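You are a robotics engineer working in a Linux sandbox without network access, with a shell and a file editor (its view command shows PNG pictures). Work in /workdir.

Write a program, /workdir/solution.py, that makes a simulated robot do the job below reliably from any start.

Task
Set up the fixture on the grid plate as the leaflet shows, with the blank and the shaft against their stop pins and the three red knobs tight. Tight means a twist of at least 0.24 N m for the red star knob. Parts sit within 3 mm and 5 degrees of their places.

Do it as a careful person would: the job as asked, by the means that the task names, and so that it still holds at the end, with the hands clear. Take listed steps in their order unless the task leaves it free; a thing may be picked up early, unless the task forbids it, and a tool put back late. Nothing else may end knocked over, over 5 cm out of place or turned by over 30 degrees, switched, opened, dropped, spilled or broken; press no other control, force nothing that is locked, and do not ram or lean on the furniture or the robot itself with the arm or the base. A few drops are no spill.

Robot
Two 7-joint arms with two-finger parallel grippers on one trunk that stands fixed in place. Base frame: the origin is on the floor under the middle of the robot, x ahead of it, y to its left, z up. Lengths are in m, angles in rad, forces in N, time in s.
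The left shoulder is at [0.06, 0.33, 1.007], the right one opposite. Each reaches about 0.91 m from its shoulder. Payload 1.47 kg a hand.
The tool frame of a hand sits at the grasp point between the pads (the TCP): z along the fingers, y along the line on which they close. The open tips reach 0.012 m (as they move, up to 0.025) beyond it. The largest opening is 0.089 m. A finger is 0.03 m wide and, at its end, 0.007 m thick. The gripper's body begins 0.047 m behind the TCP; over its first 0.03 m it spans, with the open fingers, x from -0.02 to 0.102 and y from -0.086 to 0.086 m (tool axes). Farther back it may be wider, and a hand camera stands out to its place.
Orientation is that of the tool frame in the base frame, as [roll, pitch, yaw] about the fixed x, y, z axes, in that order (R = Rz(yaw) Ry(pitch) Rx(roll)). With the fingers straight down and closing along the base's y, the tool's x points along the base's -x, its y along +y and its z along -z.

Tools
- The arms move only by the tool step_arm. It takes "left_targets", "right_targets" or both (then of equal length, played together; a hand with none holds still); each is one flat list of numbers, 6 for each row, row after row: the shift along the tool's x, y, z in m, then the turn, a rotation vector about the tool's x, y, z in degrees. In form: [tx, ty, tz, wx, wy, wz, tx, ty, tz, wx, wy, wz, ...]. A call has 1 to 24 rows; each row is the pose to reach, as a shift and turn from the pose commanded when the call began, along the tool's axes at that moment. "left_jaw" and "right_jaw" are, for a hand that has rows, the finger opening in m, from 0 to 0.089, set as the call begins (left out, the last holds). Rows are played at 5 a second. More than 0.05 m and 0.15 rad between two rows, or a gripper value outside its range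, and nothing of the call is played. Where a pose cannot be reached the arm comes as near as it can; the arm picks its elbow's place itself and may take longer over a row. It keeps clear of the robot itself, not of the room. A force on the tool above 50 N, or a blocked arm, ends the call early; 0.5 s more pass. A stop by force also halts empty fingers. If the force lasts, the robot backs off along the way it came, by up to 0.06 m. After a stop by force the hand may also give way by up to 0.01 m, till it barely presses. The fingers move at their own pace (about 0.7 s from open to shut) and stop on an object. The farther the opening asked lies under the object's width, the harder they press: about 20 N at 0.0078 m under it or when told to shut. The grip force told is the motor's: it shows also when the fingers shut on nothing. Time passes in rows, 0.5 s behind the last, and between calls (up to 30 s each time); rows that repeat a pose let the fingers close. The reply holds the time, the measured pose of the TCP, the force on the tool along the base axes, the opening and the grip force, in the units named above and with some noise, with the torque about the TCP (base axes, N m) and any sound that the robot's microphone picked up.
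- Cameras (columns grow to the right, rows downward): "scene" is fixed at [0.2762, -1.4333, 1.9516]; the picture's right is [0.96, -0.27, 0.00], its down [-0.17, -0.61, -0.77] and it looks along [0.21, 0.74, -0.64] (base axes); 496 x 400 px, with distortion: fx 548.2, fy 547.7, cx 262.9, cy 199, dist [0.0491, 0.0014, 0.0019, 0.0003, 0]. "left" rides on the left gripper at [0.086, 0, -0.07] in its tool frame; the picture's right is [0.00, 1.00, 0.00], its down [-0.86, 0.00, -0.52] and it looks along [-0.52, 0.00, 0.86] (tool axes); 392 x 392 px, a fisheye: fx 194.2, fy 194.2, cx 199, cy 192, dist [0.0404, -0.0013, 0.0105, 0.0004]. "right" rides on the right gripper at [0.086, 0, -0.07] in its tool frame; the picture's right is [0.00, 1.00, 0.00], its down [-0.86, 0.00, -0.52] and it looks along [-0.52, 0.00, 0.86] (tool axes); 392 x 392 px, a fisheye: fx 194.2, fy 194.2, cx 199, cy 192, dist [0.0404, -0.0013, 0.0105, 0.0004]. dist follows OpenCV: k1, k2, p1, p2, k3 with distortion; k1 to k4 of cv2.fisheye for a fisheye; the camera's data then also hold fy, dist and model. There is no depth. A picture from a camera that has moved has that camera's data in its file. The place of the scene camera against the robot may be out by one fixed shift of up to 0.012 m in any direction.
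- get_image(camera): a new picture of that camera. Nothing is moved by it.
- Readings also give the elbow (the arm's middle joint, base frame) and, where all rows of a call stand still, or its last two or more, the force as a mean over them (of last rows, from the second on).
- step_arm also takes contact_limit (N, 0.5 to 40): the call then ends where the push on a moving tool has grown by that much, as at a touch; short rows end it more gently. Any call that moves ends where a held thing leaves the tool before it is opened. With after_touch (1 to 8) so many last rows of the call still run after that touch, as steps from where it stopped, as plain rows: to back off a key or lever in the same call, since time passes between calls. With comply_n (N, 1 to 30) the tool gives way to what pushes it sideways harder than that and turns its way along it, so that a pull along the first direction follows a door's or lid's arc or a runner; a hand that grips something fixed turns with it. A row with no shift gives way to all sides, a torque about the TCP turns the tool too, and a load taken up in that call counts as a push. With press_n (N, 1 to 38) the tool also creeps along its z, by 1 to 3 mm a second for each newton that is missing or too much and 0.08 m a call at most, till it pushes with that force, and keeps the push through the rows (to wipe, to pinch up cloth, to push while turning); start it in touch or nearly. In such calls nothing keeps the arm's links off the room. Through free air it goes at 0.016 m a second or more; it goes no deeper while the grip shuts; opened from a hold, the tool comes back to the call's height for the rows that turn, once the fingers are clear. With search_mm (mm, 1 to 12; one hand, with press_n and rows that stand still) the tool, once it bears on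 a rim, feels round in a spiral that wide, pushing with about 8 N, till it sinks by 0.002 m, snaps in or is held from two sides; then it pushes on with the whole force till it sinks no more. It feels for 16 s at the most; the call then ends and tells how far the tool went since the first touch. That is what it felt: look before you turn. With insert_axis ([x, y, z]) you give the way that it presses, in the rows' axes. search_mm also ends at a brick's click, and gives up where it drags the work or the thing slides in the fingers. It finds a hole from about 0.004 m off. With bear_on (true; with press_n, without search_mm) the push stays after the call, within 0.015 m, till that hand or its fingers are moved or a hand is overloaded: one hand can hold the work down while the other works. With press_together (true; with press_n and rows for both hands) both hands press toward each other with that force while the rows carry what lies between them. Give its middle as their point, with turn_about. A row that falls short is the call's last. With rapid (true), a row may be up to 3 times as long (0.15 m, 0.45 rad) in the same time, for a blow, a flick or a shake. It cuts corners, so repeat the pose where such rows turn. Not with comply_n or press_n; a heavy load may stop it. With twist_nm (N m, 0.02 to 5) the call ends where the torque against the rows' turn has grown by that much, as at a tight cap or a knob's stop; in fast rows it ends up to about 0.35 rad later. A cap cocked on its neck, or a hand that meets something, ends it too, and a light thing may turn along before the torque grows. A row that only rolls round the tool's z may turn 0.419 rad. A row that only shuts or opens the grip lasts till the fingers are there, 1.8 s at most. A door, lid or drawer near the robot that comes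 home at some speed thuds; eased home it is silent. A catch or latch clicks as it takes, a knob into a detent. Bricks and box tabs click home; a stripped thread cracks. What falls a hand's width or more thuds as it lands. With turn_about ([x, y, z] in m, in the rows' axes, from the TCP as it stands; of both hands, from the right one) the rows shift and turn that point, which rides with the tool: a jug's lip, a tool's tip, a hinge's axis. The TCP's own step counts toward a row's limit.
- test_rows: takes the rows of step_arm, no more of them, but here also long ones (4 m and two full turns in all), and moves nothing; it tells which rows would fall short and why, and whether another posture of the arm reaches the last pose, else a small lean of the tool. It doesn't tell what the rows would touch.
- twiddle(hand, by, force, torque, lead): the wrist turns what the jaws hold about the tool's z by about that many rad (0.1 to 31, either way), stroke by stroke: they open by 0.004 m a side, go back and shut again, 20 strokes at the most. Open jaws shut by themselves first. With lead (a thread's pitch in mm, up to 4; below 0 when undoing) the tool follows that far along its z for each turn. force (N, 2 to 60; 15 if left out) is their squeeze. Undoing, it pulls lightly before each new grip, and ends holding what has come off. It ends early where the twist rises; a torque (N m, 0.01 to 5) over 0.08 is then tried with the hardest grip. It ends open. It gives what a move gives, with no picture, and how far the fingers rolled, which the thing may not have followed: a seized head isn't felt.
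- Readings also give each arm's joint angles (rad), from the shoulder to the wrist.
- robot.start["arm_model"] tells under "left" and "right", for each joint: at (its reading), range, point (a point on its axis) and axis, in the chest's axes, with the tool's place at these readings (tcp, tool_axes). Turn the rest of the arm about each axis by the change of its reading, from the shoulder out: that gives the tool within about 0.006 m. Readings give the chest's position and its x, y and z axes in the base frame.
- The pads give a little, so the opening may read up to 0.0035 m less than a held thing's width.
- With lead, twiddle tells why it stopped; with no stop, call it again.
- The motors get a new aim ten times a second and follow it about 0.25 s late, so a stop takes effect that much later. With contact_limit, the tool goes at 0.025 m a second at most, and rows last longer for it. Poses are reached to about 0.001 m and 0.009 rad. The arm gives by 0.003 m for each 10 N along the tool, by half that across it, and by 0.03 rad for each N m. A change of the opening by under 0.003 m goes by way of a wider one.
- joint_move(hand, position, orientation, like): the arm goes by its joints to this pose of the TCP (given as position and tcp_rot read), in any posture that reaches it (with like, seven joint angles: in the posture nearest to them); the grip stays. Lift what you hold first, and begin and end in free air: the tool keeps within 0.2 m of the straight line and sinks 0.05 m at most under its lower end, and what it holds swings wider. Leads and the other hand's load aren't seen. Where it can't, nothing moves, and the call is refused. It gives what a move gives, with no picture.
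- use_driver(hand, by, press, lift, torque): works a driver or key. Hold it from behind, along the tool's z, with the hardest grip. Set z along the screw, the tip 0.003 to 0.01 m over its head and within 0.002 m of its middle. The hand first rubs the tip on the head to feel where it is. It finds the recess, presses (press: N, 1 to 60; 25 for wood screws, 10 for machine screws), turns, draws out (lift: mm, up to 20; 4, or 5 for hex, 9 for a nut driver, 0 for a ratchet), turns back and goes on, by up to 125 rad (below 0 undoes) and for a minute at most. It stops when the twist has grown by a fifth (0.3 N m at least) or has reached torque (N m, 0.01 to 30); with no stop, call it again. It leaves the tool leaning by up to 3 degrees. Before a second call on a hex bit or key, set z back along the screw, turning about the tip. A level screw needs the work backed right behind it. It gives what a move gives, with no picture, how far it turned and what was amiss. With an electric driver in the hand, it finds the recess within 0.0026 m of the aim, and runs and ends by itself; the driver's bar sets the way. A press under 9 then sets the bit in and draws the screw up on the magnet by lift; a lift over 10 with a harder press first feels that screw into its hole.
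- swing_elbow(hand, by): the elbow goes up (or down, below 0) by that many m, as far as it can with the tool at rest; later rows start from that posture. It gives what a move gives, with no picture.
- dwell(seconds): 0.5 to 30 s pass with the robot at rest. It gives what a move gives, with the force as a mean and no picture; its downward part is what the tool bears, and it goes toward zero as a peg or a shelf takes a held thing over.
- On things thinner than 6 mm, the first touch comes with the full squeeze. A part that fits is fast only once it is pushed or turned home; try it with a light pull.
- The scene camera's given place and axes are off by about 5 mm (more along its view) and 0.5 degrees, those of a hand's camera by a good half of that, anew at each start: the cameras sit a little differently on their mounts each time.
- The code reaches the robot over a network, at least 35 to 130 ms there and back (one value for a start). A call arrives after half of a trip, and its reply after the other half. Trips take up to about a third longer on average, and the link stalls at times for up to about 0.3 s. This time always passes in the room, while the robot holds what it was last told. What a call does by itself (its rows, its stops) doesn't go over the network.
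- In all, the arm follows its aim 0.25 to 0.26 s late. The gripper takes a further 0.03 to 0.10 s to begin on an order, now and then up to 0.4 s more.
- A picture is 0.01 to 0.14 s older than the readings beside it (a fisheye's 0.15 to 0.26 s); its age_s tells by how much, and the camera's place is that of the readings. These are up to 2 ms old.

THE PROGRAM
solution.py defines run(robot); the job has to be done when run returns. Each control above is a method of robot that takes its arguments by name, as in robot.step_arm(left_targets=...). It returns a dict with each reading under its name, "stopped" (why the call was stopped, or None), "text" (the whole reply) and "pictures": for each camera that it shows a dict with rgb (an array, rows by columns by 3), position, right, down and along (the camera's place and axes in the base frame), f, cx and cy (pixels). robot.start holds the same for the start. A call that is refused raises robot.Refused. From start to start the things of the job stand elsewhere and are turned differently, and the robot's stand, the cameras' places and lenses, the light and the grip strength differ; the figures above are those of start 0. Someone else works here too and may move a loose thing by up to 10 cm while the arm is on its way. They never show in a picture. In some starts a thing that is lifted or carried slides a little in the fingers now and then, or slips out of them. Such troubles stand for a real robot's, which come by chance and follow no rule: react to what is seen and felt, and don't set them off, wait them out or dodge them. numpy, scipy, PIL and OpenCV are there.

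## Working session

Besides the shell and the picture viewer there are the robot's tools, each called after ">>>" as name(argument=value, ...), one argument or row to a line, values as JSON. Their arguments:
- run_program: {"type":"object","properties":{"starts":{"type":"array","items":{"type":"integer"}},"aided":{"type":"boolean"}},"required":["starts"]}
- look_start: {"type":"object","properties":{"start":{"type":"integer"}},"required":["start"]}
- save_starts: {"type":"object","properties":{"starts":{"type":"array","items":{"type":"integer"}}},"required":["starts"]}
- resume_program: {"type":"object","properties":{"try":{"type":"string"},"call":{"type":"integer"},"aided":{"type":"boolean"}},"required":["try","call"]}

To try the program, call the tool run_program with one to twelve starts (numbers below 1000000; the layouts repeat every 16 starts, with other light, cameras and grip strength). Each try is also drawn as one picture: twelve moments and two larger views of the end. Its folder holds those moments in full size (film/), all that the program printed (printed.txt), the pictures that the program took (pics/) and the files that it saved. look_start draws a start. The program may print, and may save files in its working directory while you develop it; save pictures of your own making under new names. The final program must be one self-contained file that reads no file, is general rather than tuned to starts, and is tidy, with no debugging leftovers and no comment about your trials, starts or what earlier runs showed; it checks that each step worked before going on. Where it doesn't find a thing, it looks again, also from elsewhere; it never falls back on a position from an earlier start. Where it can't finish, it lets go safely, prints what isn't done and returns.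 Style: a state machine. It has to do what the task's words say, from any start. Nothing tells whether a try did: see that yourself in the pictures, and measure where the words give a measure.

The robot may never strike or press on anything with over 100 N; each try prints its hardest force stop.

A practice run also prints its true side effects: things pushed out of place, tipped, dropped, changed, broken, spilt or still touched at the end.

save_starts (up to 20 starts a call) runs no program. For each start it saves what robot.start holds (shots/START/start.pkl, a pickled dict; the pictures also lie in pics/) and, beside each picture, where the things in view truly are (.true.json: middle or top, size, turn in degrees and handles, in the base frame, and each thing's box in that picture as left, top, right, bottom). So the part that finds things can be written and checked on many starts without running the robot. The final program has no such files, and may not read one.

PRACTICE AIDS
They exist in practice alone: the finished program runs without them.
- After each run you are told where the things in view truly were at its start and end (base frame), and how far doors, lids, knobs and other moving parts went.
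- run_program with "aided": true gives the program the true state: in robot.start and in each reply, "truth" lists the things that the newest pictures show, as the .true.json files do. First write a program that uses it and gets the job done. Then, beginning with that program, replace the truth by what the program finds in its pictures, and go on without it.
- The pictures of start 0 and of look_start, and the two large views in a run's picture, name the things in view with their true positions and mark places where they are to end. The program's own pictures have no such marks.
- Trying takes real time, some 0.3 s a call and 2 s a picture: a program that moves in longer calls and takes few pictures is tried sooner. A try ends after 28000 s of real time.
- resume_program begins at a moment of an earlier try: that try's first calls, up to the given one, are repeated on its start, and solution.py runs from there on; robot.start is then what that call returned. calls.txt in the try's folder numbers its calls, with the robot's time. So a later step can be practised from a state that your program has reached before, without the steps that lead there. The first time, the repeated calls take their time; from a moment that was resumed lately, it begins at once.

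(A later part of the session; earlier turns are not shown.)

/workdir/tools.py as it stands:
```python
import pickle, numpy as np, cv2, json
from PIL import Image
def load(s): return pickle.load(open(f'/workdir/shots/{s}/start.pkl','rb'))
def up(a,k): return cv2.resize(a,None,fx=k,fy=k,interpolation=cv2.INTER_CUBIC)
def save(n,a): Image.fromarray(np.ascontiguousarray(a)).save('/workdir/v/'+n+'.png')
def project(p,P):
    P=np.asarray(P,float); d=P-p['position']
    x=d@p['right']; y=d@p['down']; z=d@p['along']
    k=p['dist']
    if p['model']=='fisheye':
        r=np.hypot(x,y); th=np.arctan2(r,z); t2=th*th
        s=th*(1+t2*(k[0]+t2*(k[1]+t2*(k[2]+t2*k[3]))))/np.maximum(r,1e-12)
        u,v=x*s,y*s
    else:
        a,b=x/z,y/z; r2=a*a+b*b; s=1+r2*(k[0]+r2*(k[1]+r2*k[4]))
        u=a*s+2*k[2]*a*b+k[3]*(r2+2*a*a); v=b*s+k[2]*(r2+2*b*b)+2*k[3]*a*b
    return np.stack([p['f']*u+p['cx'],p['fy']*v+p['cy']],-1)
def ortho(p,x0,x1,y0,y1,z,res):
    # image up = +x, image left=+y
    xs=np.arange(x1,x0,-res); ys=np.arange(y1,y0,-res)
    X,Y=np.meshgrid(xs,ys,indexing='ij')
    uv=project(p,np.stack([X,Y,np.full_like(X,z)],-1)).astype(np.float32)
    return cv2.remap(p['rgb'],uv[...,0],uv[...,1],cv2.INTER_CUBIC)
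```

```bash
cd /workdir; sed -n 381,720p src/g_job.py; cat src/x_debug.py; cat e8.py
```

```text
        self.held = meant.shifted(((arm.pose.inv() * move.start).p - meant.p) * [1, 0, 1])
        arm.go(arm.pose.shifted(0.02 * UP), step=0.008, rest=0)
        self.expect_hold()
        return self.carry

    def carry(self):
        move, arm = self.move, self.move.arm
        tool = move.end * self.held.inv()
        self.travel(arm, tool.shifted((self.clear_level(tool) - tool.p[2]) * UP))
        self.expect_hold()
        self.trail.append(move.end.p)
        self.robot.in_hand(self)  #D
        return self.arrival

    def lower(self, tool, height):
        """Brings the held part down to a height over a pose of the tool. True if it met something before."""
        arm = self.move.arm
        arm.go(tool.shifted((height + 0.010) * UP), step=0.015, rest=1)
        if arm.follow([tool.shifted(height * UP)], step=0.005, contact_limit=5):
            return True
        arm.trim(tool.shifted(height * UP))
        return False

    def sink(self, entry):
        """Lowers the held part into or over its mate, which it meets `entry` above its place."""
        arm, tool = self.move.arm, self.move.end * self.held.inv()
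        if not self.lower(tool, entry + 0.002):
            arm.feel(-(entry + 0.004) * UP, 7)
        print('sink', (arm.pose.p - tool.p) * 1000)  #D
        if arm.pose.p[2] - tool.p[2] > 0.006:
            arm.search(10, 4)
            print('searched', (arm.pose.p - tool.p) * 1000)  #D
        self.expect_hold()
        if arm.pose.p[2] - tool.p[2] > 0.006:
            raise Trouble('it does not go home')

    def insert(self):
        self.sink(PEG_LENGTH)
        return self.release

    def slip_on(self):
        self.sink(STUD_HEIGHT - CLAMP_LEVEL)
        return self.release

    def lay_blank(self):
        """Lowers the blank to just over its pads, slides it up to the pins and sets it down."""
        arm, tool = self.move.arm, self.move.end * self.held.inv()
        x, y, _ = self.plate.R.T
        clear = tool.shifted(-0.002 * x - 0.003 * y)
        arm.go(Pose((*clear.p[:2], arm.pose.p[2]), clear.R))
        self.lower(clear, 0.050)
        arm.feel((tool.p[2] + 0.002 - arm.pose.p[2]) * UP, 5)
        if arm.pose.p[2] - tool.p[2] > 0.006:
            raise Trouble('it met something on the way down')
        for way in (y, x):
            arm.creep(tool.p + self.plate.R @ self.step.overtravel, way)
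        print('blank', (arm.pose.p - tool.p) * 1000)  #D
        arm.feel(-0.006 * UP, 4, 0.001)
        print('blank', (arm.pose.p - tool.p) * 1000)  #D
        self.expect_hold()
        return self.release

    def lay_shaft(self):
        arm, tool = self.move.arm, self.move.end * self.held.inv()
        self.lower(tool, 0.045)
        arm.feel((tool.p[2] - 0.003 - arm.pose.p[2]) * UP, 4)
        print('down', (arm.pose.p - tool.p) * 1000)  #D
        self.expect_hold()
        if arm.pose.p[2] - tool.p[2] > 0.005:
            raise Trouble('it met something on the way down')
        self.held = None
        arm.grip(self.move.grasp.width + 0.004)
        arm.go(arm.pose.shifted(0.06 * UP), step=0.005)
        return self.push_shaft

    def push_shaft(self):
        """Pushes the shaft along its vees up to the stop pin, with the shut fingers."""
        arm, ahead = self.arms['right'], self.plate.R[:, 0]
        R = lean(self.plate.yaw, 25)
        end = self.place(self.step)([SHAFT.low[0] + self.step.overtravel[0], 0, SHAFT.middle])
        touch = Pose(end - R @ [FINGER_HALF_WIDTH, 0, tip_depth(0)], R)
        start = touch.shifted(-0.016 * ahead)
        self.travel(arm, start.shifted(0.06 * UP), jaw=0)
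        if arm.feel(-0.06 * UP, 4, 0.01):
            raise Trouble('there is no room behind it')
        arm.creep(touch.p, ahead)
        print('push', (arm.pose.p - touch.p) * 1000)  #D
        arm.go(start, start.shifted(0.06 * UP), rest=3)
        return self.check

    def set_down(self):
        """Sets the held part down on the bench, to take it anew."""
        arm, tool = self.move.arm, self.move.end * self.held.inv()
        if not self.lower(tool, 0.004):
            arm.feel(-0.007 * UP, 2.5, 0.001)
        print('down', (arm.pose.p - tool.p) * 1000)  #D
        self.held = None
        arm.grip(self.move.grasp.loose)
        self.rise(arm)
        self.move = None
        return self.search

    def release(self):
        self.held = None
        self.move.arm.grip(self.move.grasp.loose)
        self.rise(self.move.arm)
        return self.check_peg if self.step.kind.pegs else self.check

    def check_peg(self):
        """Looks whether the pegged part stands where it was put, which may be a halfway place."""
        kind, move, self.move = self.step.kind, self.move, None
        pose, support = fit(kind, move.end, [move.arm.look()], floor=self.plate.p[2])
        print('placed', (pose.p - move.end.p) * 1000, round(support, 2))  #D
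        if support < 0.4 or np.linalg.norm(pose.p - move.end.p) > 0.003:
            raise Trouble('it does not stand where it was put')
        if np.linalg.norm(move.end.p - self.place(self.step).p) < 0.001:
            return self.accept
        self.stock.append(Thing(kind, move.end))
        return self.choose

    def check(self):
        """Looks whether the work or a strap sits in its place, and goes on to right a small miss."""
        step, place, self.move = self.step, self.place(self.step), None
        thing = self.observe(step)
        if thing and self.is_in_place(step, thing):
            return self.accept
        step.tries += 1
        if thing and step.tries < TRIES_PER_STEP:
            miss = SNUG - self.offset(step, thing)
            if np.abs(miss).max() < 0.004:
                step.overtravel = np.clip(step.overtravel + 0.6 * miss, 0, 3 * SNUG)
            pushed = Thing(step.kind, thing.pose.shifted(miss[0] * self.plate.R[:, 0]))
            if step.kind is SHAFT and miss[0] > 0 and self.is_in_place(step, pushed):
                return self.push_shaft
            if step.kind is STRAP and self.is_only_turned(step, thing):
                return self.square
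        raise Trouble('it does not sit in its place')

    def accept(self):
        self.step.thing = Thing(self.step.kind, self.place(self.step))
        self.trail, self.phantoms = [], []
        for arm in self.arms.values():
            arm.snags = []
        return self.choose

    def check_straps(self):
        """Before the knobs go on: a loose strap may have been turned since it was put on."""
        for step in self.steps:
            if step.kind is STRAP and not self.mate(step, KNOB).thing:
                thing = self.observe(step)
                if not (thing and self.is_in_place(step, thing)):
                    self.step, step.thing, self.trail = step, None, [self.place(step).p]
                    return self.check
        self.straps_checked = True
        return self.choose

    def square(self):
        """Turns a strap that sits askew on its stud back into line, by closing the fingers on one of its ends."""
        step, place, knob = self.step, self.place(self.step), self.mate(self.step, KNOB)
        self.move = plan_squaring(self.arms.values(), place, [t for t in self.things() if t is not step.thing])
        if self.move.grasp is None:
            raise Trouble('there is no room to set it straight')
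        arm, tool = self.move.arm, place * self.move.grasp.tool
        print('square', arm.name, lean_of(tool.R), self.move.grasp.tool.p, self.move.cost)  #D
        self.travel(arm, tool.shifted(HOVER * UP), jaw=self.move.grasp.open)
        self.descend(arm, tool)
        arm.grip(self.move.grasp.open)
        self.rise(arm)
        if knob.thing:
            self.step = knob
            return self.run_down
        return self.check

    # ---- states: the knobs

    def stroke(self, arm, tool, sweep, height):
        """Turns the gripped knob through the sweep, down along its thread. True once it has seated."""
        rows = [(stance * tool).shifted((height - LEAD * SWEEP_STEP * k / 360) * UP) for k, stance in enumerate(sweep)]
        stopped = arm.play(rows[1:] + rows[-1:], origin=rows[0], twist_nm=0.15)
        print('stroke', stopped)  #D
        return bool(stopped)

    def knob_grasp(self):
        """The arm, grasp and sweep for turning the step's knob on its stud."""
        arm, things = self.arms['right'], [thing for thing in self.things() if thing is not self.step.thing]
        options = [(cost, grasp, grasp.sweep(arm, self.place(self.step), things)) for cost, grasp in grasps(KNOB)]
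        _, grasp, sweep = min(options, key=lambda option: option[0] + 20 / (len(option[2]) + 0.1))
        if len(sweep) < 6:
            raise Trouble('there is no room to turn it')
        return arm, grasp, sweep

    def screw_on(self):
        """Sets the knob on its stud, starts it on the thread, and tries with a light pull that it has caught."""
        arm, tool = self.move.arm, self.held.inv()
        sweep = self.move.grasp.sweep(arm, self.place(self.step), self.things())
        for _ in range(2):
            if not self.lower(sweep[0] * tool, THREAD + 0.003) and not arm.feel(-0.008 * UP, 4, 0.001):
                raise Trouble('it did not meet its stud')
            height = (arm.pose * self.held).p[2] - sweep[0].p[2]
            print('down', height, len(sweep))  #D
            self.stroke(arm, tool, sweep, height)
            self.expect_hold()
            before = arm.pose
            arm.feel(0.003 * UP, 5, 0.001)
            caught = arm.pose.p[2] - before.p[2] < 0.0015
            print('pull', caught, (arm.pose.p - before.p) * 1000, arm.force)  #D
            if caught:
                self.held = None
                arm.grip(self.move.grasp.open + 0.002)
                self.rise(arm)
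                return self.run_down
            arm.go(arm.pose.shifted(0.010 * UP))
        raise Trouble('it does not catch the thread')

    def run_down(self):
        """Turns the knob, stroke by stroke, till it seats on the strap."""
        arm, grasp, sweep = self.knob_grasp()
        self.move = Move(0.0, arm, grasp)
        drop = LEAD * SWEEP_STEP * (len(sweep) - 1) / 360
        back = [(stance * grasp.tool).shifted(drop * UP) for stance in sweep[::-1]]
        self.travel(arm, back[-1].shifted(HOVER * UP), jaw=grasp.open + 0.002)
        self.descend(arm, back[-1])
        for count in range(int(1.5 * THREAD / drop)):
            if abs(arm.opening - grasp.width) > 0.004:
                raise Trouble('the fingers did not close on it')
            seated = self.stroke(arm, grasp.tool, sweep, drop)
            arm.grip(grasp.open + 0.002)
            if seated:
                print('turns', (count + 1) * drop / LEAD)  #D
                self.rise(arm)
                return self.accept
            arm.play(back[1:] + back[-1:], origin=back[0].shifted(-drop * UP))
            if not arm.is_at(back[-1], 0.002):
                arm.trim(back[-1])
            arm.grip(0)
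        raise Trouble('it does not seat')

    def loosen(self):
        """Eases the knob over the step's strap by one stroke."""
        strap, self.step = self.step, self.mate(self.step, KNOB)
        self.step.twist = 0.0
        arm, grasp, sweep = self.knob_grasp()
        self.move = Move(0.0, arm, grasp)
        rows = [stance * grasp.tool for stance in sweep[::-1]]
        self.travel(arm, rows[0].shifted(HOVER * UP), jaw=grasp.open + 0.002)
        self.descend(arm, rows[0])
        arm.play(rows[1:] + rows[-1:], origin=rows[0])
        arm.grip(grasp.open + 0.002)
        self.rise(arm)
        self.step = strap
        return self.square

    def choose_knob(self):
        self.step = next((step for step in self.steps if not step.is_done()), self.step)
        return self.inspect if self.step.is_done() else self.tighten

    def tighten(self):
        """Turns the seated knob on degree by degree, till the wrist feels a firm twist."""
        step, (arm, grasp, sweep) = self.step, self.knob_grasp()
        self.move = Move(0.0, arm, grasp)
        tool = sweep[max(len(sweep) // 2 - 5, 0)] * grasp.tool
        self.travel(arm, tool.shifted(HOVER * UP), jaw=grasp.open + 0.002)
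        self.descend(arm, tool)
        twists = [0.0]
        while len(twists) < min(80, SWEEP_STEP * (len(sweep) - 1)) and step.twist < FIRM:
            twists.append(arm.nudge(-1.0, self.place(step).p))
            step.twist = max(step.twist, min(twists[-2:]))
        print('twists', np.round(twists, 2).tolist(), arm.read('grasp_force'))  #D
        arm.grip(grasp.open + 0.002)
        self.rise(arm)
        if not step.is_done():
            step.thing, self.trail = None, [self.place(step).p]
            raise Trouble('it is not tight')
        return self.choose

    # ---- states: when something has gone wrong, and the end

    def recover(self):
        """Gets the hand clear. A part still in it is set down for a new grip; any other is looked for."""
        if not self.calibrated:
            return self.unfold
        arm, move = self.busy, self.move
        self.straps_checked = False
        if self.holds() and not arm.feel(0.025 * UP, 12, 0.005):
            things = self.things()
            R = np.eye(3) if move.end.tilt < 45 else turn(np.pi / 2 * Y)
            places = self.free_places(move.grasp.kind, things) if move.end.tilt < 45 else resting_places(
                move.grasp.kind, R, self.spots(), things)
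            _, end = best_place(arm, move.grasp, places, things)
            if end:
                move.end, self.arrival = end, self.set_down
                return self.carry
        if self.held:
            self.trail.append((arm.pose * self.held).p)
        self.held = self.move = None
        if move and move.arm is arm:
            arm.grip(max(arm.opening, move.grasp.loose))
        arm.feel(max(self.clear_level(arm.pose) - arm.pose.p[2], 0) * UP, 15, 0.01)
        if arm.is_wound():
            self.park(arm)
        return self.search if self.trail and not self.stray and not self.step.thing else self.choose

    def inspect(self):
        """A last look at the straps and the work. A strap that has turned under its knob is set straight."""
        self.doubts = []
        for step in self.steps[::-1]:
            if step.kind in (SHAFT, BLANK, STRAP):
                thing = self.observe(step)
                if thing and self.is_in_place(step, thing):
                    continue
                step.tries += 4
                if thing and step.kind is STRAP and self.is_only_turned(step, thing) and step.tries < TRIES_PER_STEP:
                    self.step = step
                    return self.loosen
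                self.doubts.append(step)
        return self.finish

    def give_up(self):
        """Lowers a part that is still held till it rests on something, and lets go."""
        arm = self.busy
        with contextlib.suppress(Trouble, self.robot.Refused):
            if self.holds():
                arm.feel((self.furniture[0].top - arm.pose.p[2]) * UP, 4, 0.005)
            if self.move:
                self.held = None
                arm.grip(max(arm.opening, self.move.grasp.loose))
                self.rise(arm)
        return self.finish

    def finish(self):
        with contextlib.suppress(Trouble, self.robot.Refused):
            if self.busy:
                self.park(self.busy)
        left = [str(step) for step in self.steps if not step.is_done() or step in self.doubts]
        print('Not done: ' + '; '.join(left) + '.' if left else 'The fixture is set up and the knobs are tight.')
        builtins.print('left', len(left), left[:2], 'twists', [round(float(s.twist), 2) for s in self.steps if s.kind is KNOB])  #D


def run(robot):
    Job(robot).run()


import pickle, builtins
_log = open('log.txt', 'w')
def print(*a): builtins.print(*a, file=_log, flush=True)
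np.set_printoptions(precision=4, suppress=True, linewidth=200)
class Spy:
    """dev only: logs calls, keeps pictures"""
    def __init__(s, robot):
        s.r = robot; s.start = robot.start; s.Refused = robot.Refused; s.last = robot.start; s.n = 0; s.np = 0; s.h = 'right'; s.tag = ''; s.truth = robot.start.get('truth')
    def true_of(s, kind, centre):
        key = kind.name.split()[-1] if kind.name not in ('strap clamp', 'vee block') else kind.name.split()[0]
        T = [t for t in s.truth or [] if key in t['name']]
        return min(T, key=lambda t: np.linalg.norm(np.array(t['centre']) - centre), default=None)
    def compare(s, thing):
        k = thing.kind.upright; P = thing.pose * thing.kind.frame
        c = P((k.points.min(0) + k.points.max(0)) / 2); t = s.true_of(k, c)
        if t: print('truth - seen', np.round((np.array(t['centre']) - c) * 1000, 1), 'tilt', t.get('tilt'), round(P.tilt), 'yaw', t['yaw'], round(P.yaw, 1))
    def in_hand(s, job):
        if s.truth is None: return
        arm = job.move.arm; v = arm.look(); kind = job.move.grasp.kind; pose = v.tool * job.held
        ahead = unit(v.tool.R[:, 0] * [1, 1, 0]); seen, support = fit(kind, pose, [v], np.array([[*ahead, 0, 0, 0]]))
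        print('in hand', round((seen.p - pose.p) @ ahead * 1000, 1), round(support, 2), arm.opening); s.compare(Thing(kind, pose))
    def __getattr__(s, name):
        fn = getattr(s.r, name)
        def call(**kw):
            r = fn(**kw); s.n += 1
            if name == 'get_image':
                h = kw['camera']; p = dict(r['pictures'][h]); p.update(cam=h, tag=s.tag, n=s.n, truth=r.get('truth'), state={k: v for k, v in s.last.items() if k not in ('pictures', 'text', 'truth', 'arm_model')})
                s.truth = r.get('truth'); f = open(f'pics{s.np // 50:02d}.pkl', 'ab'); pickle.dump(p, f); f.close(); print(f'  #{s.n} pic {s.np} {h}'); s.np += 1
                return r
            s.last = r
            h = kw.get('hand') or ('left' if 'left_targets' in kw else 'right' if 'right_targets' in kw else s.h); s.h = h
            if h + '_position' not in r: print(f'  #{s.n}', name, r['text']); return r
            R = Rotation.from_euler('xyz', r[h + '_tcp_rot']).as_matrix()
            opt = {k: (np.round(v, 4).tolist() if not isinstance(v, (str, bool)) else v) for k, v in kw.items() if not k.endswith('targets') and k not in ('hand', 'like', 'position', 'orientation')}
            extra = [l for l in r['text'].split('\n') if not l.startswith(('t:', 'left_', 'right_', 'chest', 'left joints', 'right joints')) and l != r['stopped']]
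            print(f"  #{s.n} {r['t']} {name[:4]} {h[0]} n{len(kw.get(h + '_targets', [])) // 6} {r[h + '_position']} {np.round(lean_of(R), 1).tolist()} F{r[h + '_wrist_force']} T{r[h + '_ft_torque']} o{r[h + '_opening']} g{r[h + '_grasp_force']} q{np.round(r[h + '_joint angles'], 1).tolist()}", opt or '', (r['stopped'] or '').replace('stopped in row','STOP').replace('the force on the tool changed by as much as was asked; the commanded pose now lies on the row\'s line, as far along as the tool got','touch').replace(' (right hand)','').replace(' (left hand)',''), extra or '')
            return r
        return call
_run = run
def run(robot):
    try: _run(Spy(robot))
    except Exception:
        import traceback; print(traceback.format_exc()); builtins.print(traceback.format_exc()[-200:])
# dev: lets parts go on the way, to exercise the recoveries
TRIES_PER_STEP = 12
DROP_CHANCE = {PAD: .5, PIN: .45, POST: .5, VEE: .4, SHAFT: .6, BLANK: .5, STRAP: .5, KNOB: .5}
class TestJob(Job):
    askew = True
    def __init__(s, robot):
        super().__init__(robot); s.rng = np.random.default_rng(int(abs(robot.start['left_position'][0]) * 1e6) + SEED); s.dropped = set()
    def carry(s):
        m, rng = s.move, s.rng; arm = m.arm; kind = s.step.kind
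        first = s.step not in s.dropped; s.dropped.add(s.step)
        if not first or rng.random() > DROP_CHANCE[kind]:
            if s.askew and s.step is s.steps[16] and s.arrival == s.slip_on: m.end = m.end * flat(0, 0, 0, 8)
            return super().carry()
        tool = m.end * s.held.inv(); goal = tool.shifted((s.clear_level(tool) - tool.p[2]) * UP)
        rows = arm.path(s.route(arm, goal), 0.04); early = rng.random() < 0.5
        k = min(rng.integers(1, 5) if early else rng.integers(4, max(len(rows), 5)), len(rows) - 1, 20)
        arm.play(rows[:k]); c = (arm.pose * s.held).p
        arm.play(rows[k:k + 4] + rows[k:k + 4][-1:], jaw=min(0.089, m.grasp.width + 0.012)); arm.grip(0)
        print('DROP', kind.name, c); builtins.print('D', end='')
        raise Trouble('drop')
    def check(s):
        if s.askew and s.step is s.steps[16]: s.askew = False; s.straps_checked = True; s.move = None; return s.accept
        return super().check()
    def check_straps(s): s.straps_checked = True; return s.choose
    def give_up(s):
        builtins.print('GIVE UP', s.step); print('GIVE UP', s.step)
        if s.holds() or s.step.kind is KNOB or not s.calibrated: return super().give_up()
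        s.stock = [t for t in s.stock if t is not s.stray]; s.stray = s.move = None
        return s.accept
SEED = 0
def run(robot):
    try: TestJob(Spy(robot)).run()
    except Exception:
        import traceback; print(traceback.format_exc()); builtins.print(traceback.format_exc()[-300:])
```

```bash
cd /workdir; cat lg2; ls runs | tail -12; grep -n "Trouble with\|FOUND\|^plan\|GIVE\|DROP\|truth - seen" runs/022_start1/log.txt | awk -F: '$1>0' | cut -c1-190 | sed -n 1,90p
```

```text
#!/bin/bash
# lg2 RUN FROM TO : condensed log between two patterns
grep -v '^  #' /workdir/runs/$1*/log.txt | sed -n "/$2/,/$3/p" | grep -v '^== \(choose\|appro\|pick\|carry\|insert\|release\|check\|recover\|search\|accept\|set_down\|plan\)\|^offset\|^in hand' | sed 's/np.float64//g; s/truth - seen/T/; s/Trouble with the .*: /!! /' | cut -c1-150
021_start15
021_start5
021_start6
021_start7
021_start8
021_start9
022_start1
022_start10
022_start2
022_start3
022_start6
022_start9
54:plan 0.17 insert left [ 6. 20.  0.] [-10.  20.   0.] 0.024 [0.5714 0.358  0.7598] [0.75   0.0102 0.7618]
71:truth - seen [ 0.4 -0.   1.4] tilt 0 0 yaw -90.0 -9.8
88:plan 0.34 insert right [46. 30. -0.] [60. 30.  0.] 0.024 [0.5996 0.26   0.7598] [ 0.72   -0.0198  0.7618]
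109:DROP rest pad [0.6365 0.1729 0.8619]
110:Trouble with the rest pad at row 0, column 2: drop.
145:FOUND rest pad 2 [0.6592 0.2071 0.7671] 0 5 0.8
146:truth - seen [ 0.4  0.  -1.8] tilt 180 175 yaw 27.0 0.0
150:plan 4.72 set_down left [-80.   0.   5.] [-15.  -0.   0.] 0.024 [0.6596 0.2071 0.7626] [ 0.56   -0.0799  0.7398]
169:truth - seen [ 0.2 -0.1 -1.4] tilt 174 180 yaw 92.0 -14.9
194:FOUND rest pad 2 [ 0.56   -0.08    0.7443] 0 0 0.84
195:truth - seen [ 0.1 -0.   1. ] tilt 180 180 yaw 91.0 0.0
199:plan 0.25 set_down right [-20.  66.  -0.] [  0. -24.   0.] 0.024 [ 0.56   -0.08    0.7398] [ 0.5555 -0.0799  0.7518]
216:truth - seen [ 1.  -0.1 -0.7] tilt 90 90 yaw 90.0 40.3
239:FOUND rest pad 1 [ 0.5613 -0.0779  0.7518] -1 0 0.9
240:truth - seen [-0.   0.   0.2] tilt 90 90 yaw 89.0 0.0
244:plan 0.45 set_down right [-1. -0.  0.] [ 0. -0.  0.] 0.024 [ 0.5613 -0.0779  0.7398] [ 0.56   -0.0799  0.7398]
263:truth - seen [-0.9 -0.4  0.4] tilt 90 90 yaw 90.0 -107.8
286:FOUND rest pad 1 [ 0.5608 -0.0795  0.7518] 0 0 0.89
287:truth - seen [-0.6  0.5  0.2] tilt 90 90 yaw 90.0 0.0
291:plan 0.55 set_down left [ 0. 66. -0.] [-120.  -24.    0.] 0.024 [ 0.5608 -0.0795  0.7398] [ 0.566  -0.0695  0.7578]
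314:truth - seen [-0.1 -0.2  1.2] tilt 0 0 yaw -41.0 60.2
339:FOUND rest pad 0 [ 0.5602 -0.0801  0.7597] 1 10 0.9
340:truth - seen [-1.3 -0.5 -1. ] tilt 0 10 yaw -41.0 0.7
344:plan 0.24 set_down left [-39.   4.  10.] [-45.  -0.   0.] 0.024 [ 0.5612 -0.0796  0.7538] [ 0.56   -0.0799  0.7518]
365:truth - seen [-1.1 -0.3 -0.6] tilt 11 0 yaw -48.0 -45.1
387:FOUND rest pad 0 [ 0.5569 -0.0814  0.7578] 0 0 0.82
388:truth - seen [ 0.1 -0.6  1. ] tilt 0 0 yaw -47.0 0.0
392:plan 0.07 insert right [30. 15.  0.] [20. 15.  0.] 0.024 [ 0.5569 -0.0814  0.7518] [ 0.72   -0.0198  0.7618]
411:truth - seen [1.1 0.1 1.4] tilt 0 0 yaw -57.0 20.2
431:plan 0.8 insert left [-4.  8.  0.] [-10.   8.   0.] 0.024 [0.5855 0.309  0.7598] [0.69   0.0102 0.7618]
452:DROP rest pad [0.585  0.3088 0.7932]
453:Trouble with the rest pad at row -1, column 3: drop.
469:FOUND rest pad 0 [0.5858 0.3086 0.768 ] 0 6 0.86
470:truth - seen [-0.2  0.9 -1.2] tilt 0 6 yaw -78.0 0.3
474:plan 0.8 insert left [ 1. 12. -4.] [-10.   8.   0.] 0.024 [0.5862 0.3081 0.762 ] [0.69   0.0102 0.7618]
493:truth - seen [-0.3  0.8 -1.9] tilt 6 0 yaw -88.0 -10.2
512:plan 0.19 insert right [46. 25.  0.] [20. 25.  0.] 0.016 [0.6137 0.211  0.7598] [ 0.81   -0.1098  0.7618]
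533:DROP stop pin [0.6227 0.1951 0.862 ]
534:Trouble with the stop pin at row 3, column -1: drop.
695:FOUND stop pin 0 [0.6253 0.188  0.7859] 0 2 0.75
696:truth - seen [ 0.6 -0.2  0.9] tilt 0 2 yaw -91.0 0.1
700:plan 0.54 insert right [91. 32. -1.] [20. 30. -0.] 0.016 [0.6255 0.1885 0.7719] [ 0.81   -0.1098  0.7618]
719:truth - seen [1.1 0.3 1.5] tilt 2 1 yaw -160.0 19.9
739:plan 0.66 insert right [36. 45.  0.] [70. 45. -0.] 0.016 [0.6278 0.162  0.7598] [ 0.78   -0.0198  0.7618]
755:DROP stop pin [0.7261 0.0452 0.8625]
756:Trouble with the stop pin at row 2, column 2: drop.
939:FOUND stop pin 1 [0.677  0.0764 0.7477] 163 0 0.63
940:truth - seen [1.5 1.6 0.2] tilt 90 90 yaw -112.0 0.0
944:Trouble with the stop pin at row 2, column 2: there is no way to take hold of it.
1104:FOUND stop pin 1 [0.6777 0.0782 0.7477] 152 0 0.64
1105:truth - seen [ 0.3 -1.3  0.2] tilt 90 90 yaw -112.0 0.0
1109:plan 3.33 set_down left [-28.  55.  -0.] [-105.   55.    0.] 0.01 [0.6777 0.0782 0.7398] [ 0.56   -0.0799  0.7398]
1128:truth - seen [ 1.1 -2.2 -0.3] tilt 90 90 yaw 169.0 91.3
1182:FOUND stop pin 1 [ 0.5615 -0.0805  0.7477] 78 0 0.8
1183:truth - seen [ 0.1 -1.1  0.2] tilt 90 90 yaw 169.0 0.0
1187:plan 0.34 set_down right [78. 66.  0.] [  0. -24.   0.] 0.016 [ 0.5615 -0.0805  0.7398] [ 0.5521 -0.0799  0.7658]
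1196:Trouble with the stop pin at row 2, column 2: the fingers met something on the way down.
1212:FOUND stop pin 1 [ 0.5614 -0.0807  0.7477] 78 0 0.8
1213:truth - seen [ 0.1 -0.9  0.2] tilt 90 90 yaw 169.0 0.0
1217:plan 2.34 set_down right [78. 66. -0.] [  0. -24.   0.] 0.016 [ 0.5614 -0.0807  0.7398] [ 0.5521 -0.0799  0.7658]
1226:Trouble with the stop pin at row 2, column 2: the fingers met something on the way down.
1242:FOUND stop pin 1 [ 0.5614 -0.0807  0.7477] 78 0 0.81
1243:truth - seen [ 0.2 -0.9  0.2] tilt 90 90 yaw 169.0 0.0
1247:plan 4.34 set_down right [78. 66. -0.] [  0. -24.   0.] 0.016 [ 0.5614 -0.0807  0.7398] [ 0.5521 -0.0799  0.7658]
1256:Trouble with the stop pin at row 2, column 2: the fingers met something on the way down.
1272:FOUND stop pin 1 [ 0.5614 -0.0805  0.7477] 78 0 0.78
1273:truth - seen [ 0.2 -1.1  0.2] tilt 90 90 yaw 169.0 0.0
1277:plan 6.34 set_down right [78. 66.  0.] [  0. -24.   0.] 0.016 [ 0.5614 -0.0805  0.7398] [ 0.5521 -0.0799  0.7658]
1286:Trouble with the stop pin at row 2, column 2: the fingers met something on the way down.
1288:GIVE UP the stop pin at row 2, column 2
1292:plan 0.48 insert left [ 6. 35.  0.] [-70.  35.   0.] 0.016 [0.6273 0.3741 0.7598] [0.75   0.0402 0.7618]
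1311:DROP stop pin [0.6327 0.358  0.8612]
1312:Trouble with the stop pin at row 1, column 4: drop.
1336:FOUND stop pin 0 [0.6331 0.3558 0.7858] 0 0 0.82
1337:truth - seen [-0.1  0.2  1. ] tilt 0 0 yaw -75.0 0.0
1341:plan 0.64 insert left [-40.  40.  -0.] [-60.  40.   0.] 0.016 [0.6331 0.3558 0.7718] [0.75   0.0402 0.7618]
1360:truth - seen [ 0.2 -0.4  1.3] tilt 1 0 yaw -95.0 -59.9
1378:plan 0.47 insert left [-4. 35. -0.] [-70.  35.   0.] 0.016 [0.6414 0.3251 0.7598] [0.69   0.0402 0.7618]
1396:truth - seen [-0.3 -0.7  1.5] tilt 1 1 yaw -140.0 -70.0
1414:plan 1.0 insert left [-4. 40.  0.] [ 0. 40.  0.] 0.018 [0.6555 0.2761 0.7598] [0.81   0.0102 0.7618]
1433:truth - seen [0.3 0.1 1.2] tilt 0 0 yaw -70.0 0.0
1453:plan 0.71 insert right [36. 40.  0.] [80. 40.  0.] 0.018 [0.6837 0.178  0.7598] [ 0.72   -0.1698  0.7618]
1474:DROP heel post [0.6834 0.1779 0.8202]
1475:Trouble with the heel post at row 0, column -3: drop.
1501:FOUND heel post 0 [0.6833 0.178  0.7838] 0 0 0.93
1502:truth - seen [0.7 0.  1. ] tilt 0 0 yaw -66.0 0.0
1506:plan 0.71 insert right [40. 40. -0.] [80. 40.  0.] 0.018 [0.6833 0.178  0.7598] [ 0.72   -0.1698  0.7618]
1526:truth - seen [0.1 1.2 0.9] tilt 1 0 yaw -25.0 80.2
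1544:plan 0.01 insert left [-14.  -0.   0.] [-20.  -0.   0.] 0.018 [0.6696 0.2271 0.7598] [0.63   0.0102 0.7618]
1565:DROP heel post [0.6469 0.1005 0.8615]
```

```bash
cd /workdir; cat t18.py t19.py t20.py; cat kin.py; cat dev.py
```

```text
from dev import *
from t15 import drops
import time
g=src('a_head','b_view','c_plate','d_parts'); globals().update(g)
K={k.name:k for k in (PAD,PIN,POST,VEE,BLANK,SHAFT,STRAP,KNOB)}
def world(run):
    P,nom,view=setup2(g,run,0)
    views={'right':[view(i) for i in range(4)],'left':[view(i) for i in range(4,8)]}
    plate,m,_=calibrate(views,spot_plate(views['right'][0]),nom)
    bench=plate.p[2]-PLATE_THICKNESS
    rv=[view(8,m),view(9,m)]
    rack=fit(RACK,hunt(RACK,bench,rv,(0.45,0.05),(0.9,0.55),1)[0][1],rv)[0]; rack=flat(*rack.p,wrap(rack.yaw,180))
    F=[Thing(BENCH,flat(*plate.p[:2],bench)),Thing(PLATE,plate.shifted(-PLATE_THICKNESS*UP)),Thing(RACK,rack)]
    F+=[Thing(PLATE_CLAMP,plate*flat(0,s*0.16,-PLATE_THICKNESS)) for s in (-1,1)]+[Thing(STUD,plate*Pose(hole(ij))) for ij in STUDS]
    return P,(lambda i:view(i,m)),plate,rack,F
if __name__=='__main__':
  ims=[]
  for run in sys.argv[1:]:
    P,view,plate,rack,F=world(run); _,D=drops(run)
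    known=[Thing(k,rack*flat(*xy,RACK_THICKNESS)) for k,xy in RACK_SLOTS]; last=10
    H={PAD:PAD_HOLES,PIN:PIN_HOLES,POST:POST_HOLES}
    for i,name,c,new in D:
        kind=K[name]
        # bookkeeping from the log: remove picked slots, add placed
        L=open(f'runs/{run}/log.txt').read(); L=L[:L.index(f'pic {i} ')]
        import re
        stock=list(known); placed=[]
        plans=re.findall(r'== plan (.*)\nplan \S+ \S+ \S+ \[(.*?)\] \S+ \[(.*?)\]((?:.|\n)*?)(?=== plan|\Z)',L)
        for nm,a,b,rest in plans:
            a=np.array(a.split(),float); b=np.array(b.split(),float)
            stock=[t for t in stock if np.linalg.norm(t.pose.p-a)>0.005]; placed=[t for t in placed if np.linalg.norm(t.pose.p-a)>0.005]
            if 'placed' in rest: placed.append(Thing(K[nm],Pose(b)))
        if not kind.pegs:
            fs=re.findall(r'found (.*?) \[(.*?)\] (\S+)',L); picked=[np.array(a.split(),float) for _,a,_,_ in plans]
            for nm,a,yaw in fs:
                a=np.array(a.split(),float)
                if min(np.linalg.norm(a-q) for q in picked)>0.005: stock.append(Thing(K[nm],flat(*a[:2],0.74+0.008*(nm=='shaft'),float(yaw))))
        lost=globals().setdefault('lost'+run,[])
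        V=[view(i+k) for k in range(3)]
        t0=time.time(); R=seek(kind,V,c-0.13,c+0.13,F+stock+placed+lost); dt=time.time()-t0
        m,t=R[0]
        other=[(m2,t2) for m2,t2 in R if np.linalg.norm(t2.centre-t.centre)>0.015]
        alt=[(m2,t2) for m2,t2 in R if np.linalg.norm(t2.centre-t.centre)<=0.015 and t2.kind is not t.kind]
        way=([kind]+kind.fallen).index(t.kind)
        print(run[-2:],i,name[:9],f'way{way} m{m:.2f}',np.round(t.note,2),np.round(t.centre[:2]-c,3),f'z{t.pose.p[2]:.3f} tilt{t.pose.tilt:.0f} alt {alt[0][0] if alt else 0:.2f} other {other[0][0] if other else 0:.2f} {dt:.0f}s',[(np.round(np.array(q['centre'][:2])-c,3).tolist(),q.get('tilt',0)) for q in new])
        if m>0.55: lost.append(t)
        row=[]
        for v in V[1:]:
            u=np.clip(v.project(t.centre).astype(int),50,342); im=draw(v,[(t.kind,t.pose)],k=2)[2*u[1]-100:2*u[1]+100,2*u[0]-100:2*u[0]+100].copy(); row.append(im)
        im=np.hstack(row); cv2.putText(im,f'{run[-2:]} {i} {name} w{way} {m:.2f}',(2,12),0,0.45,(255,255,0),1); ims.append(im)
  ims+=[ims[0]*0]*(-len(ims)%4)
  save('a',np.vstack([np.hstack(ims[k:k+4]) for k in range(0,len(ims),4)]))
from dev import *
import time,builtins
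g=src('a_head','b_view','c_plate','d_parts','e_arm','f_plan','g_job'); g['builtins']=builtins; globals().update(g)
np.set_printoptions(precision=3,suppress=True,linewidth=200)
LOG=[]
g['print']=lambda *a: LOG.append(a)
class Fake:
    Refused=KeyError
    def __init__(s,st): s.start=load(st)
def job_for(s):
    J=Job(Fake(s)); T=truth0(s)
    J.plate=flat(0.72,-0.08,0.762); foot=J.plate.shifted(-PLATE_THICKNESS*UP)
    J.furniture=[Thing(BENCH,foot),Thing(PLATE,foot)]+[Thing(PLATE_CLAMP,foot*flat(0,side*0.160,0)) for side in (-1,1)]+[Thing(STUD,J.plate*Pose(hole(ij))) for ij in STUDS]
    pads=[t for t in T if 'pad' in t['name']]; yaw=wrap(pads[0]['yaw']+90,180)
    c=np.mean([t['centre'] for t in pads],0); rack=flat(*(c-yawed(yaw)@[-0.0582,0.051,0])[:2],0.74,yaw)
    J.furniture.append(Thing(RACK,rack)); J.stock=[Thing(k,rack*flat(*xy,RACK_THICKNESS)) for k,xy in RACK_SLOTS]
    for t in T:
        c=np.array(t['centre'])
        if 'blank' in t['name']: J.stock.append(Thing(BLANK,flat(*c[:2],0.74,t['yaw']+90)))
        if 'shaft' in t['name']:
            J.stock.append(Thing(SHAFT,flat(*c[:2],0.748,t['yaw']+90))); J.cradle=flat(*c[:2],0.74,t['yaw']+90); J.furniture.append(Thing(CRADLE,J.cradle))
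        if 'strap' in t['name']: J.stock.append(Thing(STRAP,flat(*c[:2],0.74,t['yaw'])))
        if 'knob' in t['name']: J.stock.append(Thing(KNOB,flat(*c[:2],0.74)))
    rng=np.random.default_rng(s)
    for k in (STRAP,KNOB):
        while sum(t.kind is k for t in J.stock)<3:
            t=Thing(k,flat(rng.uniform(.55,.72),rng.uniform(-.55,-.27),0.74,-90))
            if min(o.gap(t.pose(k.points)).min() for o in J.things() if o.kind is not BENCH)>0.02: J.stock.append(t)
    J.straps_checked=True
    return J
def do_plan(J):
    t=time.time(); J.plan(); dt=time.time()-t; m=J.move
    a=lean_of((m.start*m.grasp.tool).R); b=lean_of((m.end*m.grasp.tool).R)
    return f"{J.step.kind.name.split()[-1][:5]}:{J.arrival.__name__[:4]}:{m.arm.name[0]}{m.cost:.1f}/t{a[1]:.0f}({dt:.0f}s)"
if __name__=='__main__':
  for s in map(int,sys.argv[1:]):
    J=job_for(s); out=[]
    for _ in range(30):
        if J.choose().__name__!='plan': break
        try: out.append(do_plan(J))
        except Trouble as e: out.append(f'TROUBLE {J.step} {e}'); break
        m=J.move; J.stock.remove(m.thing); J.stray=None
        if J.arrival.__name__=='set_down': J.stray=Thing(m.thing.kind,m.end); J.stock.append(J.stray)
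        elif J.step.kind.pegs and np.linalg.norm(m.end.p-J.place(J.step).p)>0.001: J.stock.append(Thing(J.step.kind,m.end)); out[-1]+='RELAY'
        else: J.accept()
    builtins.print(s,' '.join(out),flush=True)
from t19 import *
KINDS=[PAD,PIN,POST,VEE,SHAFT,BLANK,STRAP,KNOB]
def rekind(kind,pose):
    """the way of lying that a part at this pose has"""
    P=pose*kind.frame; up=kind.upright; down=P.R.T@-UP
    best=None
    for w in [up]+up.fallen:
        wd=w.frame.R.T@-UP
        if up.period==0 : score=-abs(wd[2]-down[2])
        else: score=wd@down if up.period==360 or abs(down[2])>0.7 and up is not BLANK else abs(wd@down)
        if best is None or score>best[0]+1e-6: best=(score,w)
    w=best[1]
    # yaw: match the axis
    if up.period==0 or up is VEE:
        a=P.R[:,2] if abs(down[2])<0.7 else P.R[:,0]; b=w.frame.R[:,2] if abs(down[2])<0.7 else w.frame.R[:,0]
    else:
        k=0 if abs(down[0])<0.7 else 2; a=P.R[:,k]; b=w.frame.R[:,k]
    yaw=np.degrees(np.arctan2(a[1],a[0])-np.arctan2(b[1],b[0]))
    c=P(up.middle*UP); z=0.74+PEG_LENGTH*bool(w.pegs)+0.008*(up is SHAFT)
    return Thing(w,flat(c[0],c[1],z,yaw))
def advance(J,kind):
    for st in J.steps:
        if st.kind is kind: J.step=st; return
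        J.stock.remove(next(t for t in J.stock if t.kind is st.kind)); st.thing=Thing(st.kind,J.place(st))
if __name__=='__main__':
  rng=np.random.default_rng(int(sys.argv[1]))
  for kind in KINDS:
    print(kind.name,[None if rolling_grasp(w) is None else round(rolling_grasp(w).width,3) for w in kind.fallen],[len(makeshift_grasps(w)) for w in [kind]+kind.fallen])
    for wi,w in enumerate([kind]+kind.fallen):
      for rep in range(int(sys.argv[2])):
        s=rng.integers(16); J=job_for(s); advance(J,kind)
        src_=next(t for t in J.stock if t.kind is kind); J.stock.remove(src_)
        for _ in range(1000):
            a=rng.uniform(0,1)**2; c=src_.pose.p*(1-a)+J.place(J.step).p*a+rng.normal(0,0.03,3)
            if c[0]<0.53: continue
            floor=max((f for f in J.furniture if f.kind in FLOORS and f.gap(np.array([[c[0],c[1],0.7]]))[0]<0),key=lambda f:f.top)
            t=Thing(w,flat(c[0],c[1],floor.top+PEG_LENGTH*bool(w.pegs),rng.uniform(0,360)))
            if min(o.gap(t.pose(w.points)).min() for o in J.things() if o is not floor and o.kind is not BENCH)>0.0005: break
        J.stray=t; J.stock.append(t); out=[]
        for _ in range(7):
            try: out.append(do_plan(J))
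            except Trouble as e: out.append(f'TROUBLE'); break
            if J.arrival.__name__!='set_down': break
            m=J.move; J.stock.remove(m.thing); J.stray=rekind(m.thing.kind,m.end); J.stock.append(J.stray); out[-1]+='>w%d'%([kind]+kind.fallen).index(J.stray.kind)
        print('  w',wi,'L',s,floor.kind.name,t.pose.p[:2],round(t.pose.yaw),' '.join(o.split(':',1)[-1] for o in out),flush=True)
import numpy as np
from scipy.spatial.transform import Rotation as Rot
def rodr(a,t):
    K=np.array([[0,-a[2],a[1]],[a[2],0,-a[0]],[-a[1],a[0],0]])
    return np.eye(3)+np.sin(t)*K+(1-np.cos(t))*K@K
class Kin:
    def __init__(s,m,chest):
        s.at=np.array(m['at']); s.lo,s.hi=np.array(m['range']).T
        s.pt=np.array(m['point'])+chest; s.ax=np.array(m['axis']); s.ax/=np.linalg.norm(s.ax,axis=1)[:,None]
        s.tcp=np.array(m['tcp'])+chest; s.R=np.array(m['tool_axes']).T
    def fk(s,q,jac=False):
        R=np.eye(3); t=np.zeros(3); P=[];A=[]
        for i in range(7):
            P.append(R@s.pt[i]+t); A.append(R@s.ax[i])
            Ri=rodr(s.ax[i],q[i]-s.at[i]); t=t+R@(s.pt[i]-Ri@s.pt[i]); R=R@Ri
        p=R@s.tcp+t; P=np.array(P); A=np.array(A)
        if jac: return p,R@s.R,np.vstack([np.cross(A,p-P).T,A.T]),P
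        return p,R@s.R
    def ik(s,p,R,q,n=100):
        q=np.array(q,float)
        for k in range(n):
            a,B,J,_=s.fk(q,True)
            e=np.r_[p-a,Rot.from_matrix(R@B.T).as_rotvec()*0.3]; J[3:]*=0.3
            if np.linalg.norm(e)<1e-5: break
            dq=J.T@np.linalg.solve(J@J.T+1e-4*np.eye(6),e)
            q=np.clip(q+dq/max(1,np.abs(dq).max()/0.3),s.lo,s.hi)
        return q,np.linalg.norm(e)
import pickle,sys,numpy as np,cv2,json
from tools import up,save,load
def src(*names):
    g={}
    for n in names: exec(compile(open(f'/workdir/src/{n}.py').read(),n,'exec'),g)
    return g
def gam(a,g=0.7): return (255*(np.clip(a,0,255)/255.)**g).astype(np.uint8)
def setup(g,run,start):
    Pose=g['Pose']; from scipy.spatial.transform import Rotation as Rot
    P=pickle.load(open(f'/workdir/runs/{run}/pics.pkl','rb'))
    d=load(start%16); nom={}
    for h in ('left','right'):
        T=Pose(d[h+'_position'],Rot.from_euler('xyz',d[h+'_tcp_rot']).as_matrix())
        nom[h]=T.inv()*g['camera_pose'](d['pictures'][h])
    def view(i,m=nom):
        p=P[i];h=p['cam']
        return g['View'](p,g['camera_pose'](p)*nom[h].inv(),m[h],p['state'][h+'_opening'])
    return P,nom,view
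def rundir(run):
    import glob,os
    return f'/workdir/runs/{run}' if os.path.isdir(f'/workdir/runs/{run}') else glob.glob(f'/workdir/runs/{run}*')[0]
def pics(run):
    import glob
    P=[]
    for n in sorted(glob.glob(rundir(run)+'/pics*.pkl')):
        f=open(n,'rb')
        while True:
            try: P.append(pickle.load(f))
            except EOFError: break
    return P
def setup2(g,run,start):
    Pose=g['Pose']; from scipy.spatial.transform import Rotation as Rot
    P=pics(run); nom={}
    for h in ('left','right'):
        M=[Pose(p['state'][h+'_position'],Rot.from_euler('xyz',p['state'][h+'_tcp_rot']).as_matrix()).inv()*g['camera_pose'](p) for p in P if p['cam']==h][:1]
        if M: nom[h]=M[0]
    def view(i,m=nom):
        p=P[i];h=p['cam']
        return g['View'](p,g['camera_pose'](p)*nom[h].inv(),m[h],p['state'][h+'_opening'])
    return P,nom,view

def truth0(s):
    seen={}
    for c in ('scene','left','right'):
        for t in json.load(open(f'/workdir/shots/{s%16}/pics/000_{c}.true.json'))['things']: seen[(t['name'],tuple(t['centre']))]=t
    return list(seen.values())
def draw(view,items,k=3,g=0.7):
    im=up(gam(view.rgb*100,g),k).copy()
    for kind,pose in items:
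        p,_=kind.outline(pose,view.camera.p)
        for u,v in (view.project(p)+0.5)*k-0.5: cv2.circle(im,(int(round(u)),int(round(v))),0 if k<4 else 1,(0,255,0),-1)
    return im
```

```bash
cd /workdir; sed -n 1128,1200p runs/022_start1/log.txt | grep -v "pic \|^== search" | cut -c1-260 | sed -n '1,6p;28,60p'; echo; grep -n "fingers met" runs/022_start2/log.txt | head -3
```

```text
truth - seen [ 1.1 -2.2 -0.3] tilt 90 90 yaw 169.0 91.3
== set_down the stop pin at row 2, column 2
  #805 1266.8 step l n9 [0.5685, -0.0466, 0.7818] [-105.1, 54.7, 0.0] F[0.9, -0.1, -0.1] T[0.03, 0.02, 0.01] o0.01 g26.9 q[-0.5, 1.4, 1.2, 1.7, -0.3, 0.6, -1.5]   
  #806 1268.5 step l n5 [0.5689, -0.0462, 0.7718] [-105.0, 55.2, -0.1] F[0.2, 0.3, -1.3] T[0.01, -0.02, 0.01] o0.01 g27.2 q[-0.5, 1.4, 1.1, 1.7, -0.3, 0.6, -1.5] {'contact_limit': 5}  
  #807 1270.8 step l n11 [0.5691, -0.0464, 0.768] [-105.0, 55.2, 0.0] F[0.0, 0.5, -0.2] T[-0.02, 0.01, 0.0] o0.01 g26.5 q[-0.5, 1.4, 1.1, 1.7, -0.3, 0.6, -1.5] {'contact_limit': 2.5} STOP 9: touch 
down [0.1356 0.039  0.0621]
  #834 1322.5 step r n7 [0.5043, -0.2123, 0.8766] [15.2, 11.9, 0.1] F[0.9, 0.7, 0.8] T[0.01, -0.03, 0.01] o0.0888 g0.0 q[0.3, -0.0, -0.0, 2.4, 0.0, 0.5, -0.0] {'right_jaw': 0.089}  
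  #836 1324.7 step r n7 [0.5512, -0.1147, 0.8764] [15.2, 12.2, -0.2] F[0.1, 0.2, 0.0] T[-0.02, -0.06, 0.04] o0.0888 g0.1 q[0.4, 0.2, 0.0, 2.1, -0.1, 0.6, 0.2] {'right_jaw': 0.089}  
  #838 1326.8 step r n7 [0.6187, -0.1803, 0.8777] [14.7, 11.7, -0.0] F[-0.1, -0.6, 0.4] T[0.01, 0.01, -0.02] o0.0888 g0.1 q[0.3, 0.3, 0.0, 2.0, -0.0, 0.7, 0.0] {'right_jaw': 0.089}  
maybe [ 0.5612 -0.0806  0.7477] 0.75 [0.65 0.9  0.  ]
  #840 1330.7 step r n6 [0.5521, -0.1751, 0.8761] [26.4, 12.3, 0.0] F[0.2, 1.2, 0.0] T[-0.01, -0.02, -0.03] o0.0888 g0.0 q[0.2, 0.1, 0.1, 2.2, 0.0, 0.6, -0.2] {'right_jaw': 0.089}  
  #842 1332.8 step r n7 [0.455, -0.1342, 0.8783] [26.3, 12.1, 0.3] F[-0.2, 0.6, 0.4] T[0.01, 0.03, -0.01] o0.0888 g0.1 q[0.3, -0.1, 0.1, 2.5, 0.0, 0.5, -0.0] {'right_jaw': 0.089}  
  #844 1335.0 step r n7 [0.4806, -0.0311, 0.8767] [26.4, 11.7, -0.0] F[0.0, -1.0, 0.1] T[0.01, -0.02, -0.02] o0.0888 g0.1 q[0.4, 0.1, 0.2, 2.2, -0.1, 0.6, 0.3] {'right_jaw': 0.089}  
  #846 1337.2 step r n7 [0.5608, -0.0802, 0.8779] [26.7, 12.1, -0.4] F[-0.3, 0.6, 0.4] T[0.01, 0.02, 0.03] o0.0888 g0.1 q[0.3, 0.3, 0.1, 2.0, -0.1, 0.6, 0.0] {'right_jaw': 0.089}  
close [(np.float64(0.8), 1, 0), (np.float64(0.79), 1, 0), (np.float64(0.75), 1, 4), (np.float64(0.75), 1, 4), (np.float64(0.5), 1, 0), (np.float64(0.48), 2, 0)] [0.67 0.99 0.  ]
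maybe [ 0.7443 -0.0777  0.7697] 0.36 [0.25 0.52 0.  ]
FOUND stop pin 1 [ 0.5615 -0.0805  0.7477] 78 0 0.8
truth - seen [ 0.1 -1.1  0.2] tilt 90 90 yaw 169.0 0.0
offset stop pin [-218.5525  -60.6227  -22.    ] 77.8 0.0
== choose the stop pin at row 2, column 2
== plan the stop pin at row 2, column 2
plan 0.34 set_down right [78. 66.  0.] [  0. -24.   0.] 0.016 [ 0.5615 -0.0805  0.7398] [ 0.5521 -0.0799  0.7658]
== approach the stop pin at row 2, column 2
  #848 1343.1 step r n20 [0.5577, -0.096, 0.8762] [77.9, 66.2, -0.1] F[0.1, 0.5, 0.6] T[-0.02, -0.01, -0.03] o0.0456 g0.1 q[-0.5, 0.4, 0.7, 2.2, 1.4, 0.8, -2.4] {'right_jaw': 0.046}  
  #849 1345.3 step r n8 [0.559, -0.0954, 0.8156] [77.9, 65.8, -0.0] F[-0.7, 0.5, 0.1] T[-0.01, -0.04, -0.01] o0.0456 g0.2 q[-0.5, 0.6, 0.6, 2.1, 1.4, 0.8, -2.6]   
refit [ 0.6885 -0.4958  0.    ] -4.6 0.43 0.66
== pick the stop pin at row 2, column 2
  #851 1346.7 step r n3 [0.5577, -0.0966, 0.8007] [77.9, 66.2, -0.0] F[0.2, 0.7, -0.3] T[-0.01, -0.02, 0.02] o0.0255 g0.0 q[-0.5, 0.6, 0.6, 2.1, 1.5, 0.8, -2.6] {'right_jaw': 0.026}  
  #852 1349.0 step r n7 [0.559, -0.0957, 0.7691] [77.9, 66.0, -0.1] F[0.1, -0.2, 2.3] T[-0.07, 0.02, -0.06] o0.0255 g0.2 q[-0.4, 0.7, 0.6, 2.1, 1.5, 0.7, -2.7] {'contact_limit': 5} STOP 6: touch 
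Trouble with the stop pin at row 2, column 2: the fingers met something on the way down.
== recover the stop pin at row 2, column 2
  #853 1350.1 step r n2 [0.559, -0.0957, 0.7691] [77.9, 66.1, 0.0] F[0.5, 1.3, 1.0] T[-0.11, 0.02, -0.02] o0.0255 g0.0 q[-0.4, 0.7, 0.6, 2.1, 1.5, 0.7, -2.7] {'right_jaw': 0.0255}  
  #854 1355.3 step r n14 [0.5579, -0.0959, 0.8736] [77.9, 66.2, -0.0] F[0.7, -0.7, 0.2] T[-0.02, 0.01, 0.01] o0.0255 g0.1 q[-0.5, 0.4, 0.7, 2.2, 1.4, 0.8, -2.4] {'contact_limit': 15}  

2602:Trouble with the heel post at row -3, column 3: the fingers met something on the way down.
2759:Trouble with the heel post at row -3, column 3: the fingers met something on the way down.
2923:Trouble with the heel post at row -3, column 3: the fingers met something on the way down.
```

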